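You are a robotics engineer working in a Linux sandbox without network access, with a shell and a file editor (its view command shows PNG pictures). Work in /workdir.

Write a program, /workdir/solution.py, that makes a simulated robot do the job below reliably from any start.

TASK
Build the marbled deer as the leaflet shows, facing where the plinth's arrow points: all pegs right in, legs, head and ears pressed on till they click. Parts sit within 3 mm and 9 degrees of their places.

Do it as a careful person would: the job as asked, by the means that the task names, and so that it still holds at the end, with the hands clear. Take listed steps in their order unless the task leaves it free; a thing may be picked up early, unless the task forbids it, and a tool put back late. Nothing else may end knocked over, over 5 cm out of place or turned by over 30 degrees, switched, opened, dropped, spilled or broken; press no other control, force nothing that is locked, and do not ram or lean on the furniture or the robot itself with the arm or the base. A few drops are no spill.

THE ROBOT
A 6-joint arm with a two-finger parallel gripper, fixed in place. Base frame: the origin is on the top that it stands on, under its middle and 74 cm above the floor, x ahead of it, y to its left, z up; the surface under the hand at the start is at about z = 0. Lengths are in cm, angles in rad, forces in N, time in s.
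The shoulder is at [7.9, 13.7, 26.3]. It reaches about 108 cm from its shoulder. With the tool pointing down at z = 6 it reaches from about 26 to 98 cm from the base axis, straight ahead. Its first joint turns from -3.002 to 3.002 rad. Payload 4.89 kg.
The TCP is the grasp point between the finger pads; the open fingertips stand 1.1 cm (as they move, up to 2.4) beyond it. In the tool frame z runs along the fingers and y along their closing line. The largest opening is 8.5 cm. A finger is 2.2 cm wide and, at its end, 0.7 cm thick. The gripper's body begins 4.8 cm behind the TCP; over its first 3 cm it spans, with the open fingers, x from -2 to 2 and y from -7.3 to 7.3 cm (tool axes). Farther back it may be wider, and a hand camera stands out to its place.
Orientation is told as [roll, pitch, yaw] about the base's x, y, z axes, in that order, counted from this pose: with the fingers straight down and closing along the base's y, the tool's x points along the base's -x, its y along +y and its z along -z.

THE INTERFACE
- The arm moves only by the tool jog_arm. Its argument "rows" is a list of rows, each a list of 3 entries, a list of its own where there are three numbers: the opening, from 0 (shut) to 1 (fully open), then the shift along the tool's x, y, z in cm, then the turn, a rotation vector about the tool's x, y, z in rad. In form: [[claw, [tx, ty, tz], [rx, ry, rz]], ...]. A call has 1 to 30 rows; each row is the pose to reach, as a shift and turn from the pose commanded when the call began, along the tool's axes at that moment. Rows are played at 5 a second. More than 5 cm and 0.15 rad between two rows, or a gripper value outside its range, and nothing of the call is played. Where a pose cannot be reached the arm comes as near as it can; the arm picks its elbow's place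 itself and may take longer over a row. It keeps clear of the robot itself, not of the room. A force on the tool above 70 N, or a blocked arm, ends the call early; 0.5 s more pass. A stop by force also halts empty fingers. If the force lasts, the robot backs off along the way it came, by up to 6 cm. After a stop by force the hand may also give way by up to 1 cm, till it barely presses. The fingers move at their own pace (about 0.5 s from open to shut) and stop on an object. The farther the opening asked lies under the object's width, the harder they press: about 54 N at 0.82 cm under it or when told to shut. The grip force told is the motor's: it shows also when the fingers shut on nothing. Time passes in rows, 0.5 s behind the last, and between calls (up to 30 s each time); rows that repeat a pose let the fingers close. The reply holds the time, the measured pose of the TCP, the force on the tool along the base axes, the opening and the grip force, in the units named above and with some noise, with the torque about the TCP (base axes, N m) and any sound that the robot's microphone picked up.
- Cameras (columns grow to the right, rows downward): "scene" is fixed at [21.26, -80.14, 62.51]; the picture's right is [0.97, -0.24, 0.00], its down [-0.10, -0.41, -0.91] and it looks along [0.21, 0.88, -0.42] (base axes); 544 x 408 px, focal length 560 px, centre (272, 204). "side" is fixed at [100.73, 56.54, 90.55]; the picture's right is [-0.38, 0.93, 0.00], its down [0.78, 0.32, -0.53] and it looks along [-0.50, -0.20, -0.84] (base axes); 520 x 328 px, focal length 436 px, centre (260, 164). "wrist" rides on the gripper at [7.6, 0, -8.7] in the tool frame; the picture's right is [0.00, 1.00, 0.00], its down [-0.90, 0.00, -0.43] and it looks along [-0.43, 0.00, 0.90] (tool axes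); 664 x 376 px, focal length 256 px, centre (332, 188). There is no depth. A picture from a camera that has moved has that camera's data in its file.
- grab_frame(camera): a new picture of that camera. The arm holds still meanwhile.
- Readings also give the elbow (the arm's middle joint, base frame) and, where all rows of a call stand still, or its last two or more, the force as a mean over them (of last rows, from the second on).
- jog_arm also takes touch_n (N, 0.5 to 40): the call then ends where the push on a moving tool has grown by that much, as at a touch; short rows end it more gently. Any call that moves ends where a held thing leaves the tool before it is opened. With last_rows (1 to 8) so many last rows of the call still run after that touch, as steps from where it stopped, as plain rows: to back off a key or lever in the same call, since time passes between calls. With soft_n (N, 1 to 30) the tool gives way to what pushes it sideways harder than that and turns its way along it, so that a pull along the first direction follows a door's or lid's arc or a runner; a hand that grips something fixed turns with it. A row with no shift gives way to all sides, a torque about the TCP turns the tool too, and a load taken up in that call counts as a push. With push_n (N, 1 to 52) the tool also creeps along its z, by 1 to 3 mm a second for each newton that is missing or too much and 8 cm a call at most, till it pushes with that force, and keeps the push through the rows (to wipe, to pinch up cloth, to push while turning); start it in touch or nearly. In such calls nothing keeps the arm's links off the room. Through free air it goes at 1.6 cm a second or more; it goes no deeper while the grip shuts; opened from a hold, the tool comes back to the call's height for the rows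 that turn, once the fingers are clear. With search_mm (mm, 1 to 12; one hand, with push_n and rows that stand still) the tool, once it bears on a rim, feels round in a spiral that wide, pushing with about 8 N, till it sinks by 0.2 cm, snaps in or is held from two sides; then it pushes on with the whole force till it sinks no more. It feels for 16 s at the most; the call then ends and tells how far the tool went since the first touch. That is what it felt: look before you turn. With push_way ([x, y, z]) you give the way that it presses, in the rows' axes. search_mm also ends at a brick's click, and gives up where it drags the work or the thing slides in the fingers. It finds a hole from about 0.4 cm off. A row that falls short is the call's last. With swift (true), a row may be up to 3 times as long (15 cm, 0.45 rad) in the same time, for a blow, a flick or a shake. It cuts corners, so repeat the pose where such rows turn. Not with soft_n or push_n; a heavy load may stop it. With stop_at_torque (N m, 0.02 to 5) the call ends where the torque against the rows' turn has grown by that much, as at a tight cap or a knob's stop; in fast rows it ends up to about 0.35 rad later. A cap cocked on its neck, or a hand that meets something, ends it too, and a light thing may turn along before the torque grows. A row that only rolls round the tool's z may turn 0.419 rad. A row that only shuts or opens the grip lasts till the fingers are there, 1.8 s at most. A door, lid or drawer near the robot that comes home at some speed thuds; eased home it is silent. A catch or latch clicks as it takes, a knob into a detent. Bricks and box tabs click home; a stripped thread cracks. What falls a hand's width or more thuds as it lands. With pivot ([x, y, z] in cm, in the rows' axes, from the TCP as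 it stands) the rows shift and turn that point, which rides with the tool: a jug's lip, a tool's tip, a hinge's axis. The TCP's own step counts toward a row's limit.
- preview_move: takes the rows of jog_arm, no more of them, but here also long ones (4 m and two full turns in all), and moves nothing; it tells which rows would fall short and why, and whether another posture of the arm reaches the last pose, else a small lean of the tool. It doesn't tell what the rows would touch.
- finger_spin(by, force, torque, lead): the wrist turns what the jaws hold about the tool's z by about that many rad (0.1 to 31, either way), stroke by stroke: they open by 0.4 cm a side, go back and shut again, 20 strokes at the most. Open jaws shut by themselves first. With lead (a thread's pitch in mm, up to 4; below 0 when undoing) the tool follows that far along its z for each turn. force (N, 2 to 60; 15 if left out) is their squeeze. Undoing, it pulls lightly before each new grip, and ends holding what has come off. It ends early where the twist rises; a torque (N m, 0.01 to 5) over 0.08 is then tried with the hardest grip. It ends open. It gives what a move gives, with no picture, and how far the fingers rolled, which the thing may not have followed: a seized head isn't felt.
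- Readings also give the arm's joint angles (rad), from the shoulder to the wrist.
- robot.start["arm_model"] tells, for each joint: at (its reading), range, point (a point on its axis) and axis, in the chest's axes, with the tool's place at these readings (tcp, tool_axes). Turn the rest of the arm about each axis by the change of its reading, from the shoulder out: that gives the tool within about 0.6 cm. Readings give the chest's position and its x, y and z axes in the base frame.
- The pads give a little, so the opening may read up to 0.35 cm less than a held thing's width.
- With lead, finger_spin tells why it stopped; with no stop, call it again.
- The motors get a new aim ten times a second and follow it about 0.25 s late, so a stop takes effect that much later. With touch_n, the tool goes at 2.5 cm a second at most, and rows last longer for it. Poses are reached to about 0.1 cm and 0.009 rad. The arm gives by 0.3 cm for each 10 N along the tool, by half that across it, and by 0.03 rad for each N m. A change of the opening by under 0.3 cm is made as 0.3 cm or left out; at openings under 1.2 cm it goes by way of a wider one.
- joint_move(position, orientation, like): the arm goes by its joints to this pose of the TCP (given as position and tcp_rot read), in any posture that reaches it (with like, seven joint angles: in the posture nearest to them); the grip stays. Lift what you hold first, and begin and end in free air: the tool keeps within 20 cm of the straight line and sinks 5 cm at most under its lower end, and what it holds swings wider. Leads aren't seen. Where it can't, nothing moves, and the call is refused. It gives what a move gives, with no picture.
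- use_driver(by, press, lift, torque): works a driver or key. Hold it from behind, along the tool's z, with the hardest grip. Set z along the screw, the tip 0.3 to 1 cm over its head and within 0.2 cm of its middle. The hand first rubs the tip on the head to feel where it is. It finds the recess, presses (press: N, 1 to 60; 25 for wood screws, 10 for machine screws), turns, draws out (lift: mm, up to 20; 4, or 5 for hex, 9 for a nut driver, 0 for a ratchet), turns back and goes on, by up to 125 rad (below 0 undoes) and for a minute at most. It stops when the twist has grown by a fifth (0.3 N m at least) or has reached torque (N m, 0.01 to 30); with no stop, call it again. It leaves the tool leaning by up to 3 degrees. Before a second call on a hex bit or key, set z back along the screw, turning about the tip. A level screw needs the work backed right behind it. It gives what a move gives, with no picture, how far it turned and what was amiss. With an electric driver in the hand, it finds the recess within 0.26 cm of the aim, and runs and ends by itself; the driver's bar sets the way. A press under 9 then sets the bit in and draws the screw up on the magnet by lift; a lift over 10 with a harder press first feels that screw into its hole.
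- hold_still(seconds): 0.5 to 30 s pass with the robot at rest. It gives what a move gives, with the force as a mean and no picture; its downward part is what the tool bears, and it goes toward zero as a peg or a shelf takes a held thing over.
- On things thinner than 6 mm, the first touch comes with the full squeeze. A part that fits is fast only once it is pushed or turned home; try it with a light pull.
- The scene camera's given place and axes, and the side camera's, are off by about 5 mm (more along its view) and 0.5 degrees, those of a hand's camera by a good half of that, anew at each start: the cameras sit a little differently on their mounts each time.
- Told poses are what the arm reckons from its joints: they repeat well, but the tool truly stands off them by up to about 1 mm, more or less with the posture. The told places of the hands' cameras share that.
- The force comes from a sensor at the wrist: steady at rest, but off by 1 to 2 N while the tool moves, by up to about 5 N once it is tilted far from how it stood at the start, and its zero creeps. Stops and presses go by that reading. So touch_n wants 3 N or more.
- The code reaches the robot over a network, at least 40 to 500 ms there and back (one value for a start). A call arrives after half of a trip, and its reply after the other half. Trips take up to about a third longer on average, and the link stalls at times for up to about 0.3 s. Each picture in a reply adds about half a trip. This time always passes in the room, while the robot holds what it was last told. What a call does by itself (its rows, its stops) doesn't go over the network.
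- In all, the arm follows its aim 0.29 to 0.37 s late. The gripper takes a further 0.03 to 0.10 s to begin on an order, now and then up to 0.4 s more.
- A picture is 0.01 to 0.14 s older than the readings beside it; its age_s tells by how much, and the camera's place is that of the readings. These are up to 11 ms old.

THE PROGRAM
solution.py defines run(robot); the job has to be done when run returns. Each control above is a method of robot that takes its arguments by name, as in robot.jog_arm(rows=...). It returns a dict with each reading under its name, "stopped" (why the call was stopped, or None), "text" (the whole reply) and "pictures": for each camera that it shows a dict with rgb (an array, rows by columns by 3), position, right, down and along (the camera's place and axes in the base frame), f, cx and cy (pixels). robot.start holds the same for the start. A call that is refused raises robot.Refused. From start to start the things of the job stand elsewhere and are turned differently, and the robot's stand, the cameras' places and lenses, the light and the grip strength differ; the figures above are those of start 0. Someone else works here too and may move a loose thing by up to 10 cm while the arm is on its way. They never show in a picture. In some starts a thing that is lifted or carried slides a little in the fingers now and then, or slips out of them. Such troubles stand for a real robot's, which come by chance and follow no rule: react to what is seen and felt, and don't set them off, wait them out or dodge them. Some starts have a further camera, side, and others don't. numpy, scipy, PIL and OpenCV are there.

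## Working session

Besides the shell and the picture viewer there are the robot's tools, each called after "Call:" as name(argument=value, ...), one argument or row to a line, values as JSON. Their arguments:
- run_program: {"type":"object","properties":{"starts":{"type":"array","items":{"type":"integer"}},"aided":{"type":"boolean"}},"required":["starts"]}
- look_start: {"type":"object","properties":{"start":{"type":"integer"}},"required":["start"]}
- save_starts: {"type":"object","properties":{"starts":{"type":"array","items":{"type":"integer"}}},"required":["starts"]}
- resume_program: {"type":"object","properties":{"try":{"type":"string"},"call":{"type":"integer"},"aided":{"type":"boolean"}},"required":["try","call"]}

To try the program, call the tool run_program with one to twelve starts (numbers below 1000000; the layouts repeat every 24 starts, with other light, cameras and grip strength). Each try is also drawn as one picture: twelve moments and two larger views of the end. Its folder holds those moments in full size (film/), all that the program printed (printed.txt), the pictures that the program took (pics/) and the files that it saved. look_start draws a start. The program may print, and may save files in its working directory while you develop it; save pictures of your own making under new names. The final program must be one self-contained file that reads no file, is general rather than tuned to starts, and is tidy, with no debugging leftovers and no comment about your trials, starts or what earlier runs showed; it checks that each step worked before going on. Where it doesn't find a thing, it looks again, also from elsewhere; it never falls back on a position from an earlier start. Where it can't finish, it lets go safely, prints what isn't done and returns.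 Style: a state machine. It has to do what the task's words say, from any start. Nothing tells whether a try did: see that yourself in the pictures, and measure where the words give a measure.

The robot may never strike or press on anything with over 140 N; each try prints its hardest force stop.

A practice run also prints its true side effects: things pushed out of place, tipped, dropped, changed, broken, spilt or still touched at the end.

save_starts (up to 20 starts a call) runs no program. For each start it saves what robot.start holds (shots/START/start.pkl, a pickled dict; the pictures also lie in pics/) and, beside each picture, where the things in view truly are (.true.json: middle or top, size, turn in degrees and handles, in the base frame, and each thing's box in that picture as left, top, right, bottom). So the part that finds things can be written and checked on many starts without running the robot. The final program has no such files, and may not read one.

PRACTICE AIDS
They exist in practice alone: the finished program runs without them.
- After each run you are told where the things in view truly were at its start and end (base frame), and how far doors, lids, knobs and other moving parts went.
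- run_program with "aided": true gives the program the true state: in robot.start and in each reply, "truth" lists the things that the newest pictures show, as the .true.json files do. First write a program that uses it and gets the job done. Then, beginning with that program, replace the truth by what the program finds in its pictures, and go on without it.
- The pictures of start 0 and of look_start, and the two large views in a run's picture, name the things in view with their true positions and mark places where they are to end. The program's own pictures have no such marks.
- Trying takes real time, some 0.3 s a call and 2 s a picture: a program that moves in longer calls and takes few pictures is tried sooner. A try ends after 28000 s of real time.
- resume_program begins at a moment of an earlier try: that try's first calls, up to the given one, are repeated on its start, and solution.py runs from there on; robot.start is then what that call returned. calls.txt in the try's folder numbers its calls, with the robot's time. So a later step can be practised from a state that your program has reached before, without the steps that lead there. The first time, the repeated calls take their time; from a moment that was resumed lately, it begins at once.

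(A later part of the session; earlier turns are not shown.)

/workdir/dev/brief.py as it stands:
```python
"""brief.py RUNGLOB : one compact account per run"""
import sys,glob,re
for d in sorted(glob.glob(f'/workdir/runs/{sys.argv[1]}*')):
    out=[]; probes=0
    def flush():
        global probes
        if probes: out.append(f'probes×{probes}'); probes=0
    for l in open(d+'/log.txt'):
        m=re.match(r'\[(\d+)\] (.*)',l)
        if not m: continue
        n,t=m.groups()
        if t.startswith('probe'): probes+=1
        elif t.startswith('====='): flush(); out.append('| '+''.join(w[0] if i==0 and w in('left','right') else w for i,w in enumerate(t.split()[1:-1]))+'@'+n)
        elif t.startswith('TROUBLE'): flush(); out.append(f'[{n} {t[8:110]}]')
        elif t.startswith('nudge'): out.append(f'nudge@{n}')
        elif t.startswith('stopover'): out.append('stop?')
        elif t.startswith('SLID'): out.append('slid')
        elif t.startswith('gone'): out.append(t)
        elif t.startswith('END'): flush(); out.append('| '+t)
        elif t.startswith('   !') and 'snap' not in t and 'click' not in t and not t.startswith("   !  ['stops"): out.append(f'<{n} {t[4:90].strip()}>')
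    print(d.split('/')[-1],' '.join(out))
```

Call:
run_program(
  starts=[170,155,156,158,159,161,162,163,165,166],
)

```text
start 170: the program ran to its end; ended at 1796 s after 821 calls; force stops 0; side effects: none; picture: runs/035_start170/film.png
truly, at the start (base frame, cm): deer plinth middle [5.6, 55.0, 1.6], turned 90.0 degrees; deer body middle [27.0, 44.8, 4.6], turned -55.0 degrees; bell collar middle [0.6, 40.5, 0.6], turned -52.0 degrees; deer antler middle [0.4, 79.2, 4.3], turned 61.0 degrees; deer arm middle [1.2, 96.6, 2.7], turned -21.0 degrees; deer antler middle [2.5, 83.1, 4.3], turned -119.0 degrees; deer arm middle [21.6, 67.5, 2.7], turned 83.0 degrees; deer muzzle middle [17.4, 57.6, 1.3], turned 128.0 degrees; deer tail middle [-15.9, 80.5, 1.0], turned -42.0 degrees; deer leg middle [18.3, 50.3, 2.9], turned 90.0 degrees; deer leg middle [11.2, 39.3, 1.6], turned 125.0 degrees; deer head middle [5.3, 27.8, 3.4], turned -145.0 degrees; deer ear middle [3.8, 77.6, 0.9], turned -171.0 degrees; deer ear middle [2.9, 90.3, 0.6], turned -75.0 degrees
truly, at the end (base frame, cm): deer plinth middle [5.6, 55.0, 1.6], turned 90.0 degrees; deer body middle [5.7, 55.0, 10.6], turned 90.0 degrees; bell collar middle [6.1, 55.0, 13.2], turned 91.0 degrees; deer antler middle [5.6, 57.1, 22.6], turned 91.0 degrees; deer arm middle [5.6, 50.6, 8.9], turned -90.0 degrees; deer antler middle [5.6, 53.1, 22.6], turned -89.0 degrees; deer arm middle [5.6, 59.5, 8.9], turned 90.0 degrees; deer muzzle middle [8.9, 55.1, 16.1], turned 91.0 degrees; deer tail middle [2.4, 55.0, 8.1], turned 91.0 degrees; deer leg middle [6.1, 57.1, 4.5], turned 90.0 degrees; deer leg middle [6.1, 52.9, 4.5], turned 90.0 degrees; deer head middle [5.6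, 55.0, 16.9], turned 91.0 degrees; deer ear middle [5.6, 50.8, 21.1], turned 88.0 degrees; deer ear middle [5.6, 59.3, 21.1], turned 88.0 degrees; leaflet middle [-22.3, 46.1, 13.3], turned 93.0 degrees
right leg: the leg is no longer where it was
body: the part slipped out of the fingers
The deer is built.

start 155: the program ran to its end; ended at 2275 s after 947 calls; force stops 0; side effects: none; picture: runs/035_start155/film.png
truly, at the start (base frame, cm): deer plinth middle [48.9, 36.4, 1.6], turned 49.0 degrees; deer body middle [34.6, 43.6, 4.6], turned -127.0 degrees; bell collar middle [33.3, 1.7, 0.6], turned 139.0 degrees; deer antler middle [56.6, 56.6, 4.3], turned 47.0 degrees; deer arm middle [78.0, 46.5, 2.7], turned 88.0 degrees; deer antler middle [59.7, 59.9, 4.3], turned -133.0 degrees; deer arm middle [61.2, 79.3, 2.7], turned 45.0 degrees; deer muzzle middle [69.9, 33.4, 1.3], turned 11.0 degrees; deer tail middle [62.5, 39.3, 1.0], turned 46.0 degrees; deer leg middle [45.2, 18.7, 1.6], turned -88.0 degrees; deer leg middle [30.7, 25.6, 1.6], turned 33.0 degrees; deer head middle [15.8, 20.7, 3.4], turned 107.0 degrees; deer ear middle [43.9, 55.6, 0.5], turned -64.0 degrees; deer ear middle [54.9, 70.3, 0.5], turned -1.0 degrees; parts block middle [60.5, 56.1, 1.2], turned 47.0 degrees; leaflet middle [24.5, 56.7, 13.3], turned 45.0 degrees
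truly, at the end (base frame, cm): deer plinth middle [48.9, 36.4, 1.6], turned 49.0 degrees; deer body middle [49.0, 36.3, 10.6], turned 49.0 degrees; bell collar middle [49.3, 36.1, 13.2], turned 49.0 degrees; deer antler middle [50.2, 37.8, 22.6], turned 49.0 degrees; deer arm middle [51.9, 39.6, 8.9], turned 48.0 degrees; deer antler middle [47.6, 34.9, 22.6], turned -131.0 degrees; deer arm middle [46.0, 33.0, 8.9], turned -131.0 degrees; deer muzzle middle [51.4, 34.2, 16.1], turned 49.0 degrees; deer tail middle [46.5, 38.6, 8.1], turned 47.0 degrees; deer leg middle [50.7, 37.6, 4.5], turned 49.0 degrees; deer leg middle [47.9, 34.5, 4.5], turned 47.0 degrees; deer head middle [48.9, 36.4, 16.9], turned 49.0 degrees; deer ear middle [46.1, 33.2, 21.1], turned 48.0 degrees; deer ear middle [51.7, 39.6, 21.2], turned 50.0 degrees; leaflet middle [24.5, 56.7, 13.3], turned 45.0 degrees
right ear: the fingers did not close on the right ear as they should
right arm: the arm can't be made out in the fingers
left ear: the part slipped out of the fingers
The deer is built.

start 156: the program ran to its end; ended at 3425 s after 1507 calls; force stops 0; side effects: none; picture: runs/035_start156/film.png
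truly, at the start (base frame, cm): deer plinth middle [40.6, 38.9, 1.6], turned 54.0 degrees; deer body middle [31.0, 26.8, 4.6], turned -151.0 degrees; bell collar middle [32.2, 6.7, 0.6], turned 70.0 degrees; deer antler middle [51.8, 54.6, 4.3], turned 45.0 degrees; deer arm middle [71.3, 46.8, 2.7], turned 163.0 degrees; deer antler middle [55.0, 57.8, 4.3], turned -135.0 degrees; deer arm middle [54.6, 64.7, 2.7], turned 42.0 degrees; deer muzzle middle [52.3, 21.9, 1.3], turned -127.0 degrees; deer tail middle [58.5, 30.7, 1.0], turned 16.0 degrees; deer leg middle [47.3, 15.0, 1.6], turned -26.0 degrees; deer leg middle [37.3, 14.7, 1.6], turned 127.0 degrees; deer head middle [22.0, 17.7, 3.4], turned 83.0 degrees; deer ear middle [48.0, 56.2, 0.5], turned -33.0 degrees; deer ear middle [69.7, 69.1, 0.5], turned -166.0 degrees; leaflet middle [32.1, 62.2, 13.3], turned 44.0 degrees; parts block middle [55.7, 53.9, 1.2], turned 45.0 degrees
truly, at the end (base frame, cm): deer plinth middle [40.6, 38.9, 1.6], turned 54.0 degrees; deer body middle [40.7, 38.9, 10.6], turned 54.0 degrees; bell collar middle [41.1, 38.6, 13.2], turned 54.0 degrees; deer antler middle [41.9, 40.5, 22.6], turned 55.0 degrees; deer arm middle [38.1, 35.3, 8.9], turned -126.0 degrees; deer antler middle [39.5, 37.3, 22.6], turned -125.0 degrees; deer arm middle [43.3, 42.4, 8.9], turned 53.0 degrees; deer muzzle middle [43.4, 37.0, 16.1], turned 54.0 degrees; deer tail middle [38.0, 40.8, 8.1], turned 54.0 degrees; deer leg middle [42.2, 40.3, 4.5], turned 54.0 degrees; deer leg middle [39.8, 36.9, 4.5], turned 54.0 degrees; deer head middle [40.7, 38.9, 16.9], turned 55.0 degrees; deer ear middle [38.2, 35.4, 21.2], turned 55.0 degrees; deer ear middle [43.1, 42.4, 21.1], turned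 55.0 degrees; leaflet middle [32.1, 62.2, 13.3], turned 44.0 degrees
left leg: there is no way to carry the leg
left leg: there is no way to carry the leg
left leg: the part slipped out of the fingers
left leg: the fingers did not close on the leg as they should
left ear: the fingers did not close on the left ear as they should
left ear: the part slipped out of the fingers
right ear: the fingers did not close on the right ear as they should
right ear: the part slipped out of the fingers
right ear: the part slipped out of the fingers
right ear: the part slipped out of the fingers
muzzle: the muzzle can't be made out where it was
The deer is built.

start 158: the program ran to its end; ended at 1955 s after 925 calls; force stops 0; side effects: none; picture: runs/035_start158/film.png
truly, at the start (base frame, cm): deer plinth middle [57.0, -18.5, 1.6], turned -39.0 degrees; deer body middle [28.4, -10.7, 4.6], turned 120.0 degrees; bell collar middle [42.7, -38.8, 0.6], turned -74.0 degrees; deer antler middle [78.7, -8.8, 4.3], turned -4.0 degrees; deer arm middle [80.0, -3.3, 2.7], turned -17.0 degrees; deer antler middle [83.2, -9.1, 4.3], turned 176.0 degrees; deer arm middle [87.1, -31.2, 2.7], turned 83.0 degrees; deer muzzle middle [72.6, -38.9, 1.3], turned 164.0 degrees; deer tail middle [55.8, -33.1, 1.0], turned -6.0 degrees; deer leg middle [42.1, -29.5, 1.6], turned 169.0 degrees; deer leg middle [41.9, -21.9, 2.9], turned 16.0 degrees; deer head middle [40.1, -10.9, 3.4], turned -85.0 degrees; deer ear middle [70.9, -8.2, 3.0], turned -4.0 degrees; deer ear middle [88.0, 0.1, 0.5], turned -23.0 degrees; leaflet middle [61.8, 11.5, 13.3], turned 0.0 degrees
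truly, at the end (base frame, cm): deer plinth middle [57.0, -18.5, 1.6], turned -39.0 degrees; deer body middle [56.9, -18.6, 10.6], turned -39.0 degrees; bell collar middle [56.7, -18.9, 13.2], turned -39.0 degrees; deer antler middle [58.5, -19.8, 22.6], turned -39.0 degrees; deer arm middle [60.5, -21.2, 8.9], turned -36.0 degrees; deer antler middle [55.4, -17.2, 22.6], turned 141.0 degrees; deer arm middle [53.5, -15.7, 8.9], turned 144.0 degrees; deer muzzle middle [54.8, -21.0, 16.1], turned -41.0 degrees; deer tail middle [59.0, -15.9, 8.1], turned -37.0 degrees; deer leg middle [55.0, -17.6, 4.5], turned -37.0 degrees; deer leg middle [58.3, -20.2, 4.5], turned -38.0 degrees; deer head middle [57.0, -18.5, 16.9], turned -39.0 degrees; deer ear middle [53.7, -15.8, 21.1], turned -39.0 degrees; deer ear middle [60.2, -21.2, 21.2], turned -40.0 degrees; leaflet middle [61.8, 11.5, 13.3], turned 0.0 degrees; parts block middle [80.8, -12.2, 1.2], turned -4.0 degrees
left ear: the part slipped out of the fingers
The deer is built.

start 159: the program ran to its end; ended at 2004 s after 866 calls; force stops 0; side effects: none; picture: runs/035_start159/film.png
truly, at the start (base frame, cm): deer plinth middle [17.7, 55.9, 1.6], turned 88.0 degrees; deer body middle [6.0, 42.5, 4.6], turned -39.0 degrees; bell collar middle [30.7, 60.6, 0.6], turned -175.0 degrees; deer antler middle [8.5, 75.3, 4.3], turned 88.0 degrees; deer arm middle [18.4, 84.2, 2.7], turned -2.0 degrees; deer antler middle [8.7, 79.8, 4.3], turned -92.0 degrees; deer arm middle [31.0, 81.1, 2.7], turned 132.0 degrees; deer muzzle middle [23.2, 74.2, 1.3], turned 162.0 degrees; deer tail middle [5.9, 60.7, 1.0], turned -57.0 degrees; deer leg middle [20.6, 43.8, 1.6], turned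 151.0 degrees; deer leg middle [25.4, 30.9, 1.6], turned -130.0 degrees; deer head middle [13.6, 28.8, 3.4], turned -49.0 degrees; deer ear middle [12.2, 68.5, 1.6], turned 126.0 degrees; deer ear middle [2.6, 90.9, 0.5], turned 0.0 degrees
truly, at the end (base frame, cm): deer plinth middle [17.7, 55.9, 1.6], turned 88.0 degrees; deer body middle [17.8, 56.0, 10.6], turned 88.0 degrees; bell collar middle [18.2, 55.9, 13.2], turned 88.0 degrees; deer antler middle [17.8, 58.0, 22.6], turned 88.0 degrees; deer arm middle [18.0, 60.4, 8.9], turned 88.0 degrees; deer antler middle [17.7, 54.0, 22.6], turned -92.0 degrees; deer arm middle [17.7, 51.5, 8.9], turned -92.0 degrees; deer muzzle middle [21.0, 55.8, 16.1], turned 88.0 degrees; deer tail middle [14.5, 56.1, 8.1], turned 88.0 degrees; deer leg middle [18.3, 58.0, 4.5], turned 86.0 degrees; deer leg middle [18.1, 53.8, 4.5], turned 87.0 degrees; deer head middle [17.7, 56.0, 16.9], turned 88.0 degrees; deer ear middle [17.6, 51.7, 21.1], turned 88.0 degrees; deer ear middle [17.9, 60.2, 21.1], turned 86.0 degrees; leaflet middle [-14.0, 59.8, 13.3], turned 100.0 degrees
left leg: the part slipped out of the fingers
head: the head is no longer where it was
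The deer is built.

start 161: the program ran to its end; ended at 1624 s after 763 calls; force stops 0; side effects: none; picture: runs/035_start161/film.png
truly, at the start (base frame, cm): deer plinth middle [38.1, -46.4, 1.6], turned 46.0 degrees; deer body middle [32.1, -28.6, 4.6], turned -30.0 degrees; bell collar middle [8.3, -36.8, 0.6], turned -120.0 degrees; deer antler middle [57.5, -61.5, 4.3], turned -48.0 degrees; deer arm middle [30.7, -53.8, 2.7], turned -37.0 degrees; deer antler middle [60.5, -64.9, 4.3], turned 132.0 degrees; deer arm middle [75.3, -57.7, 2.7], turned 112.0 degrees; deer muzzle middle [25.0, -37.4, 1.3], turned 14.0 degrees; deer tail middle [33.6, -62.9, 1.0], turned 150.0 degrees; deer leg middle [21.2, -50.9, 1.6], turned -175.0 degrees; deer leg middle [15.8, -43.6, 1.6], turned -144.0 degrees; deer head middle [21.9, -23.0, 3.4], turned 24.0 degrees; deer ear middle [54.6, -49.3, 0.5], turned 26.0 degrees; deer ear middle [65.1, -58.7, 0.5], turned -99.0 degrees; leaflet middle [55.4, -22.0, 13.3], turned -36.0 degrees; parts block middle [56.6, -65.4, 1.2], turned -48.0 degrees
truly, at the end (base frame, cm): deer plinth middle [38.1, -46.4, 1.6], turned 46.0 degrees; deer body middle [38.1, -46.4, 10.6], turned 46.0 degrees; bell collar middle [38.4, -46.7, 13.2], turned 46.0 degrees; deer antler middle [39.3, -45.0, 22.7], turned 47.0 degrees; deer arm middle [41.1, -43.1, 8.9], turned 46.0 degrees; deer antler middle [36.6, -47.9, 22.6], turned -133.0 degrees; deer arm middle [35.0, -49.6, 8.9], turned -132.0 degrees; deer muzzle middle [40.5, -48.7, 16.2], turned 47.0 degrees; deer tail middle [35.7, -44.1, 8.1], turned 47.0 degrees; deer leg middle [39.9, -45.2, 4.5], turned 45.0 degrees; deer leg middle [37.0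, -48.2, 4.5], turned 46.0 degrees; deer head middle [38.0, -46.4, 17.0], turned 47.0 degrees; deer ear middle [35.1, -49.5, 21.1], turned 46.0 degrees; deer ear middle [40.9, -43.3, 21.3], turned 47.0 degrees
left ear: the fingers did not close on the left ear as they should
The deer is built.

start 162: the program ran to its end; ended at 2598 s after 1117 calls; force stops 0; side effects: none; picture: runs/035_start162/film.png
truly, at the start (base frame, cm): deer plinth middle [47.1, 35.2, 1.6], turned -145.0 degrees; deer body middle [33.5, 19.5, 4.6], turned 55.0 degrees; bell collar middle [41.2, -3.7, 0.6], turned -72.0 degrees; deer antler middle [58.9, 54.6, 4.3], turned 45.0 degrees; deer arm middle [76.1, 70.1, 2.7], turned 168.0 degrees; deer antler middle [62.1, 57.8, 4.3], turned -135.0 degrees; deer arm middle [72.2, 23.0, 2.7], turned 158.0 degrees; deer muzzle middle [77.3, 52.1, 1.3], turned 111.0 degrees; deer tail middle [52.4, 58.7, 1.0], turned -118.0 degrees; deer leg middle [49.6, 12.9, 1.6], turned -156.0 degrees; deer leg middle [41.7, 8.9, 1.6], turned 98.0 degrees; deer head middle [26.5, 25.3, 3.4], turned 38.0 degrees; deer ear middle [48.1, 53.2, 0.5], turned 172.0 degrees; deer ear middle [77.0, 61.4, 0.5], turned 144.0 degrees
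truly, at the end (base frame, cm): deer plinth middle [47.1, 35.2, 1.6], turned -145.0 degrees; deer body middle [47.1, 35.3, 10.6], turned -145.0 degrees; bell collar middle [46.8, 35.6, 13.2], turned -147.0 degrees; deer antler middle [45.4, 34.2, 22.6], turned -148.0 degrees; deer arm middle [50.9, 37.7, 8.9], turned 30.0 degrees; deer antler middle [48.8, 36.3, 22.6], turned 32.0 degrees; deer arm middle [43.4, 32.8, 8.9], turned -149.0 degrees; deer muzzle middle [45.4, 38.1, 16.1], turned -149.0 degrees; deer tail middle [49.0, 32.6, 8.1], turned -145.0 degrees; deer leg middle [45.1, 34.5, 4.5], turned -147.0 degrees; deer leg middle [48.6, 36.8, 4.5], turned -146.0 degrees; deer head middle [47.1, 35.2, 16.9], turned -148.0 degrees; deer ear middle [50.7, 37.5, 21.1], turned -148.0 degrees; deer ear middle [43.5, 33.0, 21.2], turned -148.0 degrees; parts block middle [62.8, 53.8, 1.2], turned 45.0 degrees
body: the part slipped out of the fingers
left ear: the part slipped out of the fingers
left ear: the part slipped out of the fingers
left ear: the fingers did not close on the left ear as they should
right ear: the right ear can't be made out in the fingers
right ear: the part slipped out of the fingers
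right ear: the part slipped out of the fingers
The deer is built.

start 163: the program ran to its end; ended at 1672 s after 821 calls; force stops 0; side effects: none; picture: runs/035_start163/film.png
truly, at the start (base frame, cm): deer plinth middle [60.4, -2.8, 1.6], turned 77.0 degrees; deer body middle [45.2, -1.9, 4.6], turned 12.0 degrees; bell collar middle [35.9, -24.4, 0.6], turned 125.0 degrees; deer antler middle [81.9, -0.9, 4.3], turned -2.0 degrees; deer arm middle [79.5, 10.3, 2.7], turned 74.0 degrees; deer antler middle [86.5, -1.1, 4.3], turned 178.0 degrees; deer arm middle [95.2, 6.8, 2.7], turned 122.0 degrees; deer muzzle middle [53.7, -25.8, 1.3], turned -112.0 degrees; deer tail middle [75.1, -14.5, 1.0], turned -98.0 degrees; deer leg middle [58.0, -18.3, 1.6], turned -16.0 degrees; deer leg middle [46.0, -11.0, 1.6], turned -155.0 degrees; deer head middle [33.7, -2.6, 3.4], turned -150.0 degrees; deer ear middle [70.5, 9.1, 0.5], turned -90.0 degrees; deer ear middle [83.2, 2.0, 0.5], turned -135.0 degrees
truly, at the end (base frame, cm): deer plinth middle [60.4, -2.8, 1.6], turned 77.0 degrees; deer body middle [60.5, -2.8, 10.6], turned 77.0 degrees; bell collar middle [60.9, -2.9, 13.2], turned 77.0 degrees; deer antler middle [60.8, -0.9, 22.6], turned 77.0 degrees; deer arm middle [61.3, 1.5, 8.9], turned 78.0 degrees; deer antler middle [59.9, -4.8, 22.6], turned -103.0 degrees; deer arm middle [59.3, -7.1, 8.9], turned -105.0 degrees; deer muzzle middle [63.6, -3.6, 16.2], turned 77.0 degrees; deer tail middle [57.3, -2.1, 8.1], turned 76.0 degrees; deer leg middle [61.4, -0.9, 4.5], turned 77.0 degrees; deer leg middle [60.4, -5.0, 4.5], turned 77.0 degrees; deer head middle [60.4, -2.8, 16.9], turned 77.0 degrees; deer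 ear middle [59.4, -7.0, 21.1], turned 78.0 degrees; deer ear middle [61.3, 1.3, 21.2], turned 77.0 degrees; leaflet middle [54.1, 23.3, 13.3], turned 0.0 degrees
left ear: the part slipped out of the fingers
The deer is built.

start 165: the program ran to its end; ended at 3314 s after 1179 calls; force stops 0; side effects: none; picture: runs/035_start165/film.png
truly, at the start (base frame, cm): deer plinth middle [13.5, 61.7, 1.6], turned -95.0 degrees; deer body middle [10.7, 46.8, 4.6], turned -2.0 degrees; bell collar middle [27.2, 35.3, 0.6], turned 29.0 degrees; deer antler middle [15.9, 82.8, 4.3], turned 88.0 degrees; deer arm middle [19.9, 82.0, 3.1], turned 171.0 degrees; deer antler middle [16.1, 87.3, 4.3], turned -92.0 degrees; deer arm middle [8.6, 81.9, 2.7], turned 9.0 degrees; deer muzzle middle [34.8, 68.6, 1.3], turned 172.0 degrees; deer tail middle [35.2, 84.7, 1.0], turned 170.0 degrees; deer leg middle [26.2, 52.9, 1.6], turned 152.0 degrees; deer leg middle [40.7, 46.7, 1.6], turned -55.0 degrees; deer head middle [13.5, 31.2, 3.4], turned 154.0 degrees; deer ear middle [15.5, 74.9, 3.0], turned 88.0 degrees; deer ear middle [9.4, 76.0, 0.5], turned -70.0 degrees; leaflet middle [-5.3, 60.0, 13.3], turned 90.0 degrees
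truly, at the end (base frame, cm): deer plinth middle [13.5, 61.7, 1.6], turned -95.0 degrees; deer body middle [13.5, 61.8, 10.6], turned -95.0 degrees; bell collar middle [13.1, 61.8, 13.2], turned -96.0 degrees; deer antler middle [15.9, 82.8, 4.3], turned 88.0 degrees; deer arm middle [14.0, 66.2, 8.9], turned 84.0 degrees; deer antler middle [16.1, 87.3, 4.3], turned -92.0 degrees; deer arm middle [13.1, 57.3, 8.9], turned -95.0 degrees; deer muzzle middle [34.8, 68.6, 1.3], turned 172.0 degrees; deer tail middle [16.8, 61.5, 8.1], turned -94.0 degrees; deer leg middle [12.8, 59.7, 4.5], turned -96.0 degrees; deer leg middle [13.2, 63.8, 4.5], turned -95.0 degrees; deer head middle [13.6, 61.7, 16.9], turned -96.0 degrees; deer ear middle [15.5, 74.9, 3.0], turned 88.0 degrees; deer ear middle [9.3, 55.2, 0.5], turned 69.0 degrees; leaflet middle [-3.1, 59.6, 13.3], turned 95.0 degrees; parts block middle [19.2, 84.9, 1.2], turned 88.0 degrees
left ear: the part slipped out of the fingers
left ear: the left ear can be neither grasped nor pushed as it lies
left ear: the left ear can be neither grasped nor pushed as it lies
left ear: the left ear can be neither grasped nor pushed as it lies
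left ear: the left ear can be neither grasped nor pushed as it lies
left ear: the left ear can be neither grasped nor pushed as it lies
left ear: the left ear can be neither grasped nor pushed as it lies
Not done: left ear, right ear, left antler, right antler, muzzle

start 166: the program ran to its end; ended at 2137 s after 871 calls; force stops 0; side effects: none; picture: runs/035_start166/film.png
truly, at the start (base frame, cm): deer plinth middle [52.7, -12.0, 1.6], turned -47.0 degrees; deer body middle [29.1, -10.0, 4.6], turned 136.0 degrees; bell collar middle [37.8, -18.3, 0.6], turned 6.0 degrees; deer antler middle [73.2, -20.1, 4.3], turned -45.0 degrees; deer arm middle [58.9, -21.0, 2.7], turned 146.0 degrees; deer antler middle [76.4, -23.3, 4.3], turned 135.0 degrees; deer arm middle [83.2, -46.0, 2.7], turned 167.0 degrees; deer muzzle middle [57.1, -34.5, 1.3], turned 152.0 degrees; deer tail middle [54.5, -29.0, 1.0], turned 123.0 degrees; deer leg middle [48.8, 6.3, 1.6], turned 173.0 degrees; deer leg middle [41.3, -4.4, 1.6], turned -119.0 degrees; deer head middle [39.0, 18.7, 3.4], turned 160.0 degrees; deer ear middle [65.9, -11.1, 0.5], turned 4.0 degrees; deer ear middle [90.4, -25.9, 0.5], turned -165.0 degrees; leaflet middle [74.3, 3.2, 13.3], turned -45.0 degrees; parts block middle [72.5, -24.0, 1.2], turned -45.0 degrees
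truly, at the end (base frame, cm): deer plinth middle [52.7, -12.0, 1.6], turned -47.0 degrees; deer body middle [52.6, -12.0, 10.6], turned -47.0 degrees; bell collar middle [52.3, -12.3, 13.2], turned -47.0 degrees; deer antler middle [54.1, -13.4, 22.6], turned -46.0 degrees; deer arm middle [55.7, -15.2, 8.9], turned -46.0 degrees; deer antler middle [51.3, -10.5, 22.6], turned 134.0 degrees; deer arm middle [49.7, -8.7, 8.9], turned 134.0 degrees; deer muzzle middle [50.3, -14.3, 16.1], turned -44.0 degrees; deer tail middle [55.0, -9.7, 8.1], turned -47.0 degrees; deer leg middle [50.9, -10.8, 4.5], turned -48.0 degrees; deer leg middle [53.8, -13.9, 4.5], turned -47.0 degrees; deer head middle [52.7, -11.9, 16.9], turned -46.0 degrees; deer ear middle [49.7, -8.9, 21.2], turned -44.0 degrees; deer ear middle [55.6, -15.0, 21.1], turned -47.0 degrees; leaflet middle [74.3, 3.2, 13.3], turned -45.0 degrees
collar: the collar can't be made out where it was
left ear: the fingers did not close on the left ear as they should
The deer is built.
```

```bash
cd /workdir; python3 dev/brief.py 035_start165 | cut -c1-200 | tail -60
```

```text
035_start165 | lleg@99 stop? | rleg@164 slid | body@204 slid | larm@257 | rarm@296 | tail@333 | collar@373 | head@419 | lear@486 stop? <538 stopped in row 7: the held thing left the tool; the commande
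```

View /workdir/runs/035_start165/film.png

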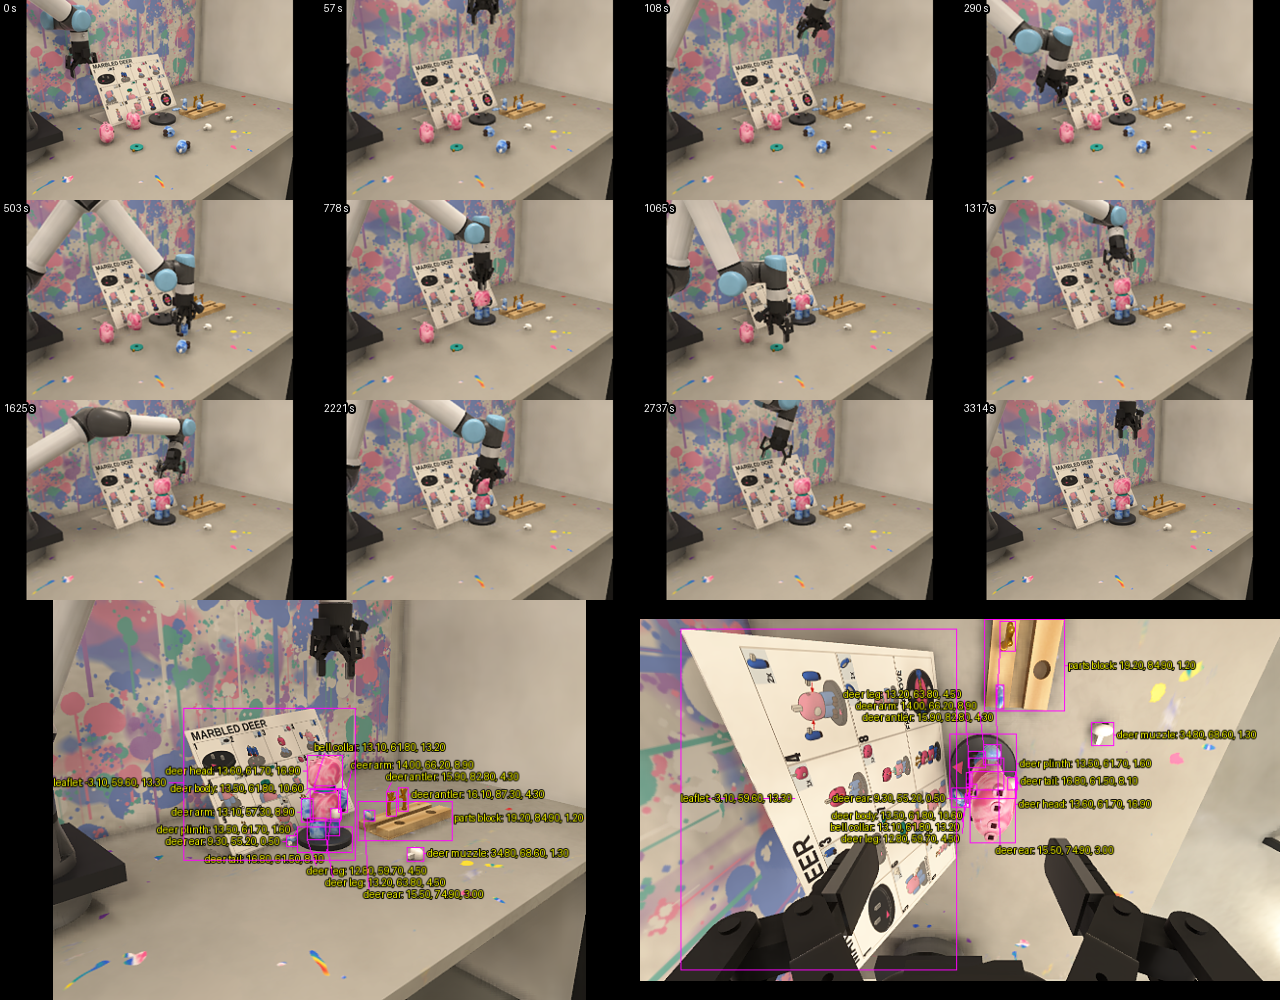

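```bash
cd /workdir; awk -F'[][]' '$2>=486 && $2<=700' runs/035_start165/log.txt | grep -v "next to" | cut -c1-190 | uniq -c | head -90; grep -n "leaflet\|wall" runs/035_start165/log.txt | head -5; grep "   !" runs/035_start165/log.txt | cut -c1-160 | head -20
```

```text
      1 [486] CHECK head 0.735 1309.0 [-0.004 -0.006  0.017 -0.001  0.002 -0.01 ] deer 0.895
      1 [486] ===== left ear  1821
      1 [492] inspect left ear 0.941 [-0.21  0.97  0.09  0.6 ] [('right ear', 0.67, -0.2)]
      1 [492] stopover 5.071 6.278 [-0.21  0.97  0.09  0.72]
      1 [494] grasp 5.1 width 2.058 line [-0.7 -0.2  0.6] along [ 0.3 -1.  -0. ] lean 0.104
      1 [495] before grip 0.985 97.0 [-0.022  0.001 -0.029]
      1 [498] touched down -0.016
      1 [501] gripped -0.058
      1 [503] in hand 0.96 0.955 0.0 [ 0.02  0.07  0.02  0.01 -0.   -0.01] [ 0.02  0.07  0.03  0.01 -0.01 -0.01]
      1 [510] in hand 0.834 0.854 0.023 [ 0.02  0.06  0.01  0.   -0.   -0.01] [ 0.01  0.07  0.04 -0.   -0.01 -0.01]
      1 [510] deer 0.578 49.0 [-0.074  0.11  -0.071 -0.002 -0.     0.001]
      1 [513] in hand 0.845 0.865 0.023 [ 0.02  0.07  0.01  0.   -0.   -0.01] [ 0.01  0.07  0.04 -0.   -0.02 -0.01]
      1 [513] deer 0.556 98.0 [-0.08   0.125 -0.081 -0.002 -0.001  0.001]
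      1 [517] touch 4 1.267 [0.225 0.134 0.661]
      1 [520] touch 7 1.257 [-0.002  0.281  0.9  ]
      1 [521] probe [ 0.    0.16  0.   -0.    0.   -0.  ]
      1 [525] touch 4 1.257 [-0.586  0.018  0.328]
      1 [528] touch 7 1.217 [-0.735 -0.098  0.448]
      1 [529] probe [ 0.16  0.16  0.   -0.    0.   -0.  ]
      1 [533] touch 4 1.208 [0.04  0.165 0.83 ]
      1 [536] touch 7 1.198 [0.522 0.467 0.742]
      1 [538]    ! stopped in row 7: the held thing left the tool; the commanded pose is now the me ['heard: thud']
      1 [538] TROUBLE insert the part slipped out of the fingers
      1 [560] round deer 0.828 0.036 0.006
      1 [560] CHECK left ear 0.11 262.0 [-0.076 -0.034 -0.01   0.017  0.028 -0.005] deer 0.826
      1 [560] NOT ON left ear
      1 [560] CHECK tail 0.953 90.0 [-0.086 -0.013 -0.144 -0.044  0.011  0.021] deer 0.822
      1 [560] CHECK right arm 0.943 191.0 [-0.044  0.024 -0.104 -0.01   0.062 -0.033] deer 0.812
      1 [560] CHECK left arm 0.948 196.0 [-0.095 -0.061 -0.136 -0.004  0.055 -0.011] deer 0.811
      1 [570] spot blue [ 9. 55.  2.] [('left ear', 0.83, 0.1), ('left ear', 0.83, 0.1)]
      1 [573] spot white [12. 69.  3.] [('muzzle', 0.15, 0.4), ('muzzle', 0.14, -0.3)]
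      1 [580] inspect left ear 0.785 [-0.21 -0.97  0.11  0.58] [('right ear', 0.74, 0.1)]
      1 [584] inspect left ear 0.788 [-0.21 -0.97  0.11  0.6 ] [('right ear', 0.75, 0.1)]
      1 [588] inspect left ear 0.795 [-0.21 -0.97  0.12  0.6 ] [('right ear', 0.75, 0.1)]
      1 [588] stopover inf inf False
      1 [588] TROUBLE nudge the left ear can be neither grasped nor pushed as it lies
      1 [604] round deer 0.831 0.028 0.008
      1 [604] CHECK left ear 0.335 87.0 [-0.189 -0.141  1.267 -0.002  0.034  0.03 ] deer 0.835
      1 [604] NOT ON left ear
      1 [604] CHECK tail 0.942 90.0 [-0.068 -0.012 -0.142 -0.04  -0.013  0.031] deer 0.836
      1 [604] CHECK right arm 0.953 202.0 [-0.02   0.028 -0.121 -0.013  0.053 -0.057] deer 0.827
      1 [604] CHECK left arm 0.961 205.0 [-0.108 -0.061 -0.121 -0.001  0.06  -0.02 ] deer 0.827
      1 [625] spot white [16. 70.  2.] [('muzzle', 0.13, -0.5), ('muzzle', 0.1, -0.3)]
      1 [632] inspect left ear 0.772 [-0.25 -0.96  0.13  0.58] [('right ear', 0.71, 0.1)]
      1 [635] inspect left ear 0.772 [-0.23 -0.97  0.12  0.58] [('right ear', 0.72, 0.1)]
      1 [635] stopover inf inf False
      1 [635] TROUBLE nudge the left ear can be neither grasped nor pushed as it lies
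      1 [655] round deer 0.819 0.031 0.007
      1 [655] CHECK left ear 0.31 87.0 [-0.2   -0.132  1.432  0.039  0.013  0.003] deer 0.823
      1 [655] NOT ON left ear
      1 [655] CHECK tail 0.925 91.0 [-0.051 -0.01  -0.128 -0.039 -0.014  0.017] deer 0.828
      1 [655] CHECK right arm 0.951 202.0 [-0.034  0.027 -0.132 -0.008  0.057 -0.038] deer 0.813
      1 [655] CHECK left arm 0.938 205.0 [-0.099 -0.063 -0.112 -0.001  0.059 -0.024] deer 0.816
      1 [671] spot white [18. 68.  2.] [('muzzle', 0.03, 1.0), ('muzzle', 0.08, -0.9)]
      1 [671] spot white [12. 56.  3.] [('muzzle', 0.34, 1.0), ('muzzle', 0.19, 1.0)]
      1 [671] search [10. 54.  1.] []
      1 [677] spot white [16. 78.  2.] [('muzzle', 0.16, 0.3), ('muzzle', 0.14, 0.2)]
      1 [677] search [18. 66.  1.] []
      1 [683] search [-2. 38.  1.] []
      1 [690] search [ 2. 82.  1.] []
      1 [697] search [18. 82.  1.] []
3:[29] plinth 0.447 [13.492 61.846  0.069] leaflet 0.517 1.552
4:[37] leaflet 0.788 3.037 wall 0.619 [21.14  -0.075]
[157]    !  ['heard: snap']
[197]    !  ['heard: snap']
[473]    !  ['heard: snap']
[538]    ! stopped in row 7: the held thing left the tool; the commanded pose is now the me ['heard: thud']
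```

```bash
cd /workdir; sed -n 1,27p dev/src/g_grasps.py; sed -n 60,274p dev/src/g_grasps.py
```

```text
# ---------------------------------------------------------------- grasps

# hand: the hand's pose in the part's axes; width: the part's width between the pads; centre: the point between them;
# flush: whether the pads lie on flat faces
Grasp = namedtuple("Grasp", "hand width centre flush cost")
PICK_PLAY, RELEASE_PLAY, SHOVE_WIDTH = 1.2, 0.8, 0.8
MOST_LEAN = 1.05
SPARE = 4.0


def pinches(kind):
    """The ways to pinch a part: a point in the pinched solid (None for the whole part), the closing line, and a cost."""
    def fan(point, axis, angles, cost):
        return [(point, turn(axis * np.radians(a)) @ (Y if axis is X else X), cost) for a in angles]

    if kind == "leg":
        return [((0, 0, 2.7), Y, 0), ((0, 0, 2.4), X, 0.5), (None, Z, SPARE)] + fan((0, 0, 2.7), Z, (30, 60, 120, 150), 2)
    if kind == "body":
        return [((0, 0, 8.3), X, 0), ((0, 0, 8.3), Y, 1.5), ((0, 0, 3.2), Y, 2.5)] + fan((0, 0, 3.2), X, (-25, 25), SPARE)
    if kind == "head":
        return [((0, 0, 3.4), Y, 0), (None, Z, SPARE)] + fan((0, 0, 3.2), X, (20, 45, 60, 75, 105, 120, 135, 160), SPARE)
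    if kind == "arm":
        return ([((0, 0, 3.6), Y, 0), ((0, 0, 2.8), Y, 1), (None, Z, SPARE)] + fan((0, 0, 2.8), Z, (70, 110), 2)
                + fan((0, 0, 2.1), Z, (0, 20, 40, 140, 160), SPARE) + fan((-2.0, 0, 3.97), X, (0, 90), SPARE))
    if kind in ("muzzle", "tail"):
        middle, on_peg = ((0, 0, 1.2), (0, 2.0, 1.17)) if kind == "muzzle" else ((0, 0, 0.9), (0, -2.1, 0.97))
        return [(middle, X, 0), (middle, Z, 1), (None, Y, SPARE)] + fan(middle, Y, (25, 50, 130, 155), SPARE) + fan(on_peg, Y, (0, 90), SPARE)
                margins = np.array([((tip - contacts) @ z).min(), 1.1 - np.abs((tip - contacts) @ x).max()])
                if margins.min() > 0.12:
                    hands.append(frame(tip - z * tip_reach(width), np.c_[x, sign * line, z]))
                    costs.append(cost + [6, 3] @ ramp(margins, 0.4, 0.0) ** 2 + 0.8 * (1.2 - depth) ** 2 + 1.8 * aside ** 2)
        if hands:
            pad, rest = (ball_gaps(placed_balls(np.array(hands), balls), balls[:, 3], shape.solids, -np.inf, 0.2) for balls in finger_balls(round(width + 0.1, 1)))
            found += [Grasp(hands[i], width, centre, flush, costs[i]) for i in np.flatnonzero((pad > -0.06) & (rest > 0.1))]
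    return found


def groove_grasps(part, block):
    """The grasps from end to end of a part that lies in the block's groove, into which the fingers only just fit."""
    to_part = inverse(part.pose) @ block.pose
    points = carry(inverse(to_part), HULLS[part.kind].points)
    width, centre = np.ptp(points[:, 0]), points[[points[:, 0].argmin(), points[:, 0].argmax()]].mean(0)
    if width > FULL_WIDTH - 0.5 or (np.abs(centre) > (14, 1.1, 2)).any():
        return []
    hands = [frame((centre[0], 0.065, 0.52 + tip_reach(width)), turn(Z * yaw) @ HAND_DOWN) for yaw in (np.pi / 2, -np.pi / 2)]
    return [Grasp(to_part @ hand, width, carry(to_part, centre), False, SPARE) for hand in hands]


def least_clearance(poses, moves, balls, solids, needed):
    """The least clearance of each pose over the moves; a pose is dropped once it has less than needed."""
    gap = np.full(len(poses), np.inf)
    for move in moves:
        some = np.flatnonzero(gap >= needed)
        if len(some):
            gap[some] = np.minimum(gap[some], clearance(move(poses[some]), balls, solids, -0.5))
    return gap


def backed_off(distance):
    return lambda poses: poses @ frame(-Z * distance)


def offset_by(shift):
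    return lambda poses: frame(shift) @ poses


def grasp_costs(options, part_pose, solids, play, moves, most_lean):
    """What it costs to hold a part at that pose with each grasp, having opened by play; inf where it can't be."""
    hands = part_pose @ np.array([g.hand for g in options])
    widths = np.round([g.width for g in options], 1)
    gap = np.full(len(options), -1.0)
    for width in set(widths):
        some = np.flatnonzero((widths == width) & (lean(hands) < most_lean) & (tip_height(hands, width) > -0.02))
        opened = min(width + play, FULL_WIDTH)
        shut = least_clearance(hands[some], [backed_off(0)] + moves, hand_balls(width), solids, 0.08)
        gap[some] = shut
        some = some[shut >= 0.08]
        gap[some] = np.minimum(gap[some], least_clearance(hands[some], map(backed_off, (0, 1.2, 2.5, 4)), hand_balls(opened), solids, 0.08))
    q = np.nan_to_num(joints(hands))
    strain = 2 * ramp(q[:, 2], 0.6, 0.2) + ramp(np.abs(q[:, 4] - np.pi / 2), 0.9, 1.25) + ramp(np.abs(q[:, 5]), 2.8, 3.0)
    return np.where(gap >= 0.08, 1.2 * lean(hands) ** 2 + 1.5 * ramp(gap, 0.5, 0.0) ** 2 + strain, np.inf)


def pick_costs(options, pose, solids):
    return grasp_costs(options, pose, solids, PICK_PLAY, [offset_by(Z * 1.5), offset_by(Z * 3)], MOST_LEAN)


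def seat_costs(options, pose, step, solids, coming_in=True):
    moves = [offset_by(-pose[:3, :3] @ step.way * (step.depth + more)) for more in (0, 2)]
    return grasp_costs(options, pose, solids, RELEASE_PLAY if coming_in else PICK_PLAY, moves * coming_in, 1.65)


def ranked(options, costs, most=None):
    """The grasps that can be, cheapest first, with their costs; of like grasps only the best."""
    best = {}
    for i in np.argsort(costs)[:np.isfinite(costs).sum()]:
        best.setdefault(options[i].hand[:3, :3].round(2).tobytes(), options[i]._replace(cost=costs[i]))
    return list(best.values())[:most]


def likeness_of(one, other):
    """2 for much the same grasp, 1 for another one along the same line, else 0."""
    axes = (one.hand[:3, :3] * other.hand[:3, :3]).sum(0)
    return (abs(axes[1]) > 0.95) * (1 + (axes[2] > 0.97))


def own_costs(options):
    return np.array([grasp.cost for grasp in options])


def overhang(options, kind, downs):
    """For each grasp and each way down in the part's axes: the hand's lean, and how far it reaches below the part."""
    hands, widths = np.array([g.hand for g in options]), np.array([g.width for g in options])
    lowest = np.zeros((len(options), len(downs)))
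    for width in set(widths):
        shut, opened = hand_balls(width), hand_balls(min(width + PICK_PLAY, FULL_WIDTH))
        balls = np.r_[shut[shut[:, 3] < 0.1], opened[opened[:, 3] > 0.4] + [0, 0, 0, 0.1]]
        lowest[widths == width] = [(carry(hand, balls[:, :3]) @ downs.T + balls[:, 3:]).max(0) for hand in hands[widths == width]]
    return np.arccos(np.clip(hands[:, :3, 2] @ downs.T, -1, 1)), lowest - (HULLS[kind].points @ downs.T).max(0)


def releases(options, kind):
    """For each grasp and each rest: what it costs to let the part go so that it comes to that rest, and the way down in which to."""
    rests, ends = settling(kind)
    leans, below = overhang(options, kind, DOWNS)
    safety = np.where(ends[:, None] != ends, BETWEEN, np.pi).min(1)
    costs = 1.2 * leans ** 2 + 2.5 * BETWEEN[np.arange(len(ends)), np.take(rests, ends)] + 6 * ramp(safety, 0.4, 0.1) + 4 * np.maximum(below, 0)
    costs[(leans > MOST_LEAN - 0.01) | (below > 0.8)] = np.inf
    costs = np.stack([np.where(ends == rest, costs, np.inf) for rest in range(len(rests))], 1)
    return costs.min(2), costs.argmin(2)


def onward_costs(options, kind, to_seat):
    """For each rest: the cost of getting the part from there to its seat, and the grasps that do it in one go."""
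    leans, below = overhang(options, kind, DOWNS[settling(kind)[0]])
    picks = np.where((leans < MOST_LEAN) & (below < 0.02), own_costs(options)[:, None] + 1.2 * leans ** 2, np.inf).T
    costs, hops = (picks + to_seat).min(1), np.full((len(picks), len(picks)), np.inf)
    for rest, pick in enumerate(picks):
        firsts = ranked(options, pick, 150)
        if firsts:
            hops[rest] = 3 + (own_costs(firsts)[:, None] + releases(firsts, kind)[0]).min(0)
    for _ in range(3):
        costs = np.minimum(costs, (hops + costs).min(1))
    return costs, [ranked(options, np.where(np.isfinite(pick), pick + to_seat, np.inf), 25) for pick in picks]


def stopover(part, options, to_pick, to_seat, spots, solids):
    """Where to set a part down for a new grasp: the cost, that pose, and the grasps that take it there."""
    kind, best = part.kind, (np.inf, None, [])
    firsts = ranked(options, own_costs(options) + to_pick, 200)
    if not firsts:
        return best
    onward, seconds = onward_costs(options, kind, to_seat)
    costs, downs = releases(firsts, kind)
    totals = own_costs(firsts)[:, None] + costs + onward
    for rest in np.argsort(totals.min(0))[:3]:
        for first in np.argsort(totals[:, rest])[:12:4]:
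            if totals[first, rest] >= best[0]:
                continue
            down, now = DOWNS[downs[first, rest]], -part.pose[2, :3]
            down = now if down @ now > 0.95 and underside(kind, part.pose) < 0.25 else down
            release = on_table(kind, levelled(down), max(overhang([firsts[first]], kind, down[None])[1].max(), 0))
            rested = on_table(kind, levelled(release[:3, :3] @ DOWNS[settling(kind)[0][rest]]) @ release[:3, :3])
            for spot, yaw in itertools.product(spots, np.radians(np.arange(0, 360, 45))):
                place = frame(spot, Z * yaw)
                there = own_costs(firsts) + pick_costs(firsts, place @ release, solids)
                total = totals[first, rest] + there[first] - firsts[first].cost
                if total < best[0]:
                    total += min(pick_costs(seconds[rest], place @ rested, solids).min(), 4) if seconds[rest] else 0
                    best = min(best, (total, place @ release, ranked(firsts, there)), key=lambda plan: plan[0])
    return best


def pokes(place, way):
    """Poses of the shut hand in which the edge of its fingertips that leads along a level way is at a place, best first."""
    hands, across = [], np.cross(Z, way)
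    for yaw, tilt, roll in itertools.product((0, -0.4, 0.4, -0.8, 0.8), (0.6, 0.9, 0.35, 1.2), np.arange(4) * np.pi / 2):
        R = turn(Z * yaw) @ turn(-across * tilt) @ np.c_[way, -across, -Z] @ turn(Z * roll)
        hands.append(frame(place - R @ (np.sign((way @ R).round(3)) * (1.1, 0.7, tip_reach(0))), R))
    return np.array(hands)


def roominess(place, width, solids):
    """The share of a choice of ways in which the hand, opened to that width, can come at a place."""
    turns = [turn(Z * yaw) @ turn(0.5 * tilt) @ HAND_DOWN for yaw in np.arange(8) * np.pi / 4 for tilt in (0 * X, X, -X, Y, -Y)]
    hands = np.array([frame(place - R[:, 2] * tip_reach(width), R) for R in turns])
    return np.mean(clearance(hands, hand_balls(width), solids, -5) > 0.2)


def shoves(part, solids, later, home):
    """Ways to push a part to where it has more room among the later solids, best first: the hand's poses from behind it on."""
    points = carry(part.pose, np.concatenate([solid.points[::1 + len(solid.points) // 60] for solid in part.shape.solids]))
    level, bulk = max(underside(part.kind, part.pose), 0), part.solids[0].middle
    near = [solid for solid in solids + STAND if solid.gap(bulk) < 30 and solid.points[:, 2].max() > level + 0.5]

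    def room(where):
        return min([solid.gap(where).min() for solid in near], default=np.inf)

    plans, least = [], min(room(points), 0.1) - 0.12
    for way in turn(np.radians(np.arange(0, 360, 10))[:, None] * Z) @ X:
        free = list(itertools.takewhile(lambda length: room(points + way * length) > least, range(1, 14)))
        for length in free[2::2]:
            end = bulk + way * length
            worth = 0.5 * min(room(points + way * length), 3) + 5 * roominess(end * [1, 1, 0] + Z, min(1.6 * part.shape.radius, 8), later)
            plans.append((0.08 * length + 0.02 * np.linalg.norm(end - home) - worth, way, length))
    for _, way, length in sorted(plans, key=lambda plan: plan[0]):
        across, hands, costs = np.cross(Z, way), [], []
        behind = bulk + way * (((points - bulk) @ way).min() - 2.1)
        for x, pitch, roll in itertools.product((way, -way, across, -across), np.linspace(-0.9, 0.9, 7), (-0.9, -0.6, -0.4, -0.2, 0, 0.2, 0.4, 0.6, 0.9)):
            R = turn(way * roll) @ turn(across * pitch) @ np.c_[x, np.cross(x, Z), -Z]
            T = frame(behind - R[:, 2] * tip_reach(SHOVE_WIDTH), R)
            for aside in np.linspace(-1, 1, 5):
                hands.append(shifted(T, across * aside + Z * (level + 0.15 - tip_height(T, SHOVE_WIDTH))))
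                costs.append(abs(pitch) + 2 * abs(roll) + abs(aside) + 0.5 * abs(x @ across))
        hands, shift, balls = np.array(hands), way * (length + 1.0), hand_balls(SHOVE_WIDTH)
        gaps = least_clearance(hands, map(backed_off, (0, 2, 4)), balls, solids + part.solids, 0.1)
        gaps = np.minimum(gaps, least_clearance(hands, [offset_by(shift * share) for share in np.linspace(1, 0, 2 * length + 2)], balls, solids, 0.1))
        if gaps.max() >= 0.1:
            pose = hands[np.argmin(np.where(gaps >= 0.1, costs + 2 * ramp(gaps, 0.6, 0.1), np.inf))]
            yield [pose] + straight(pose, shifted(pose, shift), 0.4)


def sweeps(part, block, solids, later, home):
    """Like shoves, for a part that reaches down into the block's groove: the fingers, leaning as they must, sweep it out of one end."""
    points, plans = carry(inverse(block.pose) @ part.pose, part.shape.points), []
    others, balls, leans = [solid for solid in solids + STAND if solid.colour != "wood"], hand_balls(SHOVE_WIDTH), np.linspace(-0.75, 0.75, 7)

    def in_groove(x, pitch, yaw):
        T = frame(axes=turn(Y * pitch) @ turn(Z * yaw) @ HAND_DOWN)
        return block.pose @ shifted(T, (x - T[0, 2] * tip_reach(SHOVE_WIDTH), 0.065, 0.55 - tip_height(T, SHOVE_WIDTH)))

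    for side, yaw, back, first in itertools.product((-1, 1), (np.pi / 2, -np.pi / 2), (1.7, 3.2), leans):
        start = (side * points[:, 0]).min() - back
        pose = in_groove(side * start, first, yaw)
        if clearance([backed_off(out)(pose) for out in range(5)], balls, solids + part.solids).min() > 0.08:
            end = (part.place + block.pose[:3, 0] * side * (13.5 - start - back)) * [1, 1, 0] + Z
            room = min(solid.gap(end) for solid in others) - part.shape.radius
            cost = 0.03 * (13.5 - start) + 0.05 * np.linalg.norm(end - home) - min(room, 2) - 3 * roominess(end, 4, later)
            for last in leans:
                stations = np.linspace((side * start, first), (side * 13.5, last), int((13.5 - start) / 0.4) + 2)
                plans.append((cost + abs(first) + 1.5 * abs(last - first), [in_groove(x, pitch, yaw) for x, pitch in stations]))
    return (path for _, path in sorted(plans, key=lambda plan: plan[0]) if clearance(path[::-3], balls, solids).min() > 0.08)
```

```bash
cd /workdir; ls runs/035_start165/film; python3 - <<'E'
import cv2,glob,numpy as np,re
fs=sorted(glob.glob('/workdir/runs/035_start165/film/*'))
ims=[cv2.imread(f) for f in fs if 'wrist' not in f][:12]
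print(ims[0].shape)
ims=[i[90:290,110:380] for i in ims]
o=np.vstack([np.hstack(ims[k:k+4]) for k in (0,4,8)])
cv2.imwrite('/tmp/pic.png',cv2.resize(o,None,fx=1.3,fy=1.3))
for l in open('/workdir/runs/035_start165/calls.log'):
    m=re.match(r'\[(\d+)\] t=(\S+) .*p=(\[.*?\]) F=(\[.*?\])',l)
    if m and np.linalg.norm(eval(m[4])[:2])>4.5: print(m[1],m[2],m[3],m[4])
E
```

```text
00_0s.png
01_57s.png
02_108s.png
03_290s.png
04_503s.png
05_778s.png
06_1065s.png
07_1317s.png
08_1625s.png
09_2221s.png
10_2737s.png
11_3314s.png
(400, 640, 3)
157 549.0 [13.39, 59.69, 5.29] [-3.6, -7.8, 28.79]
197 648.1 [13.61, 62.59, 5.52] [-0.66, -5.24, 28.39]
472 1294.0 [13.6, 61.88, 18.03] [-0.41, -5.14, 28.09]
473 1297.7 [13.62, 61.85, 17.58] [-2.41, -9.62, 35.48]
```

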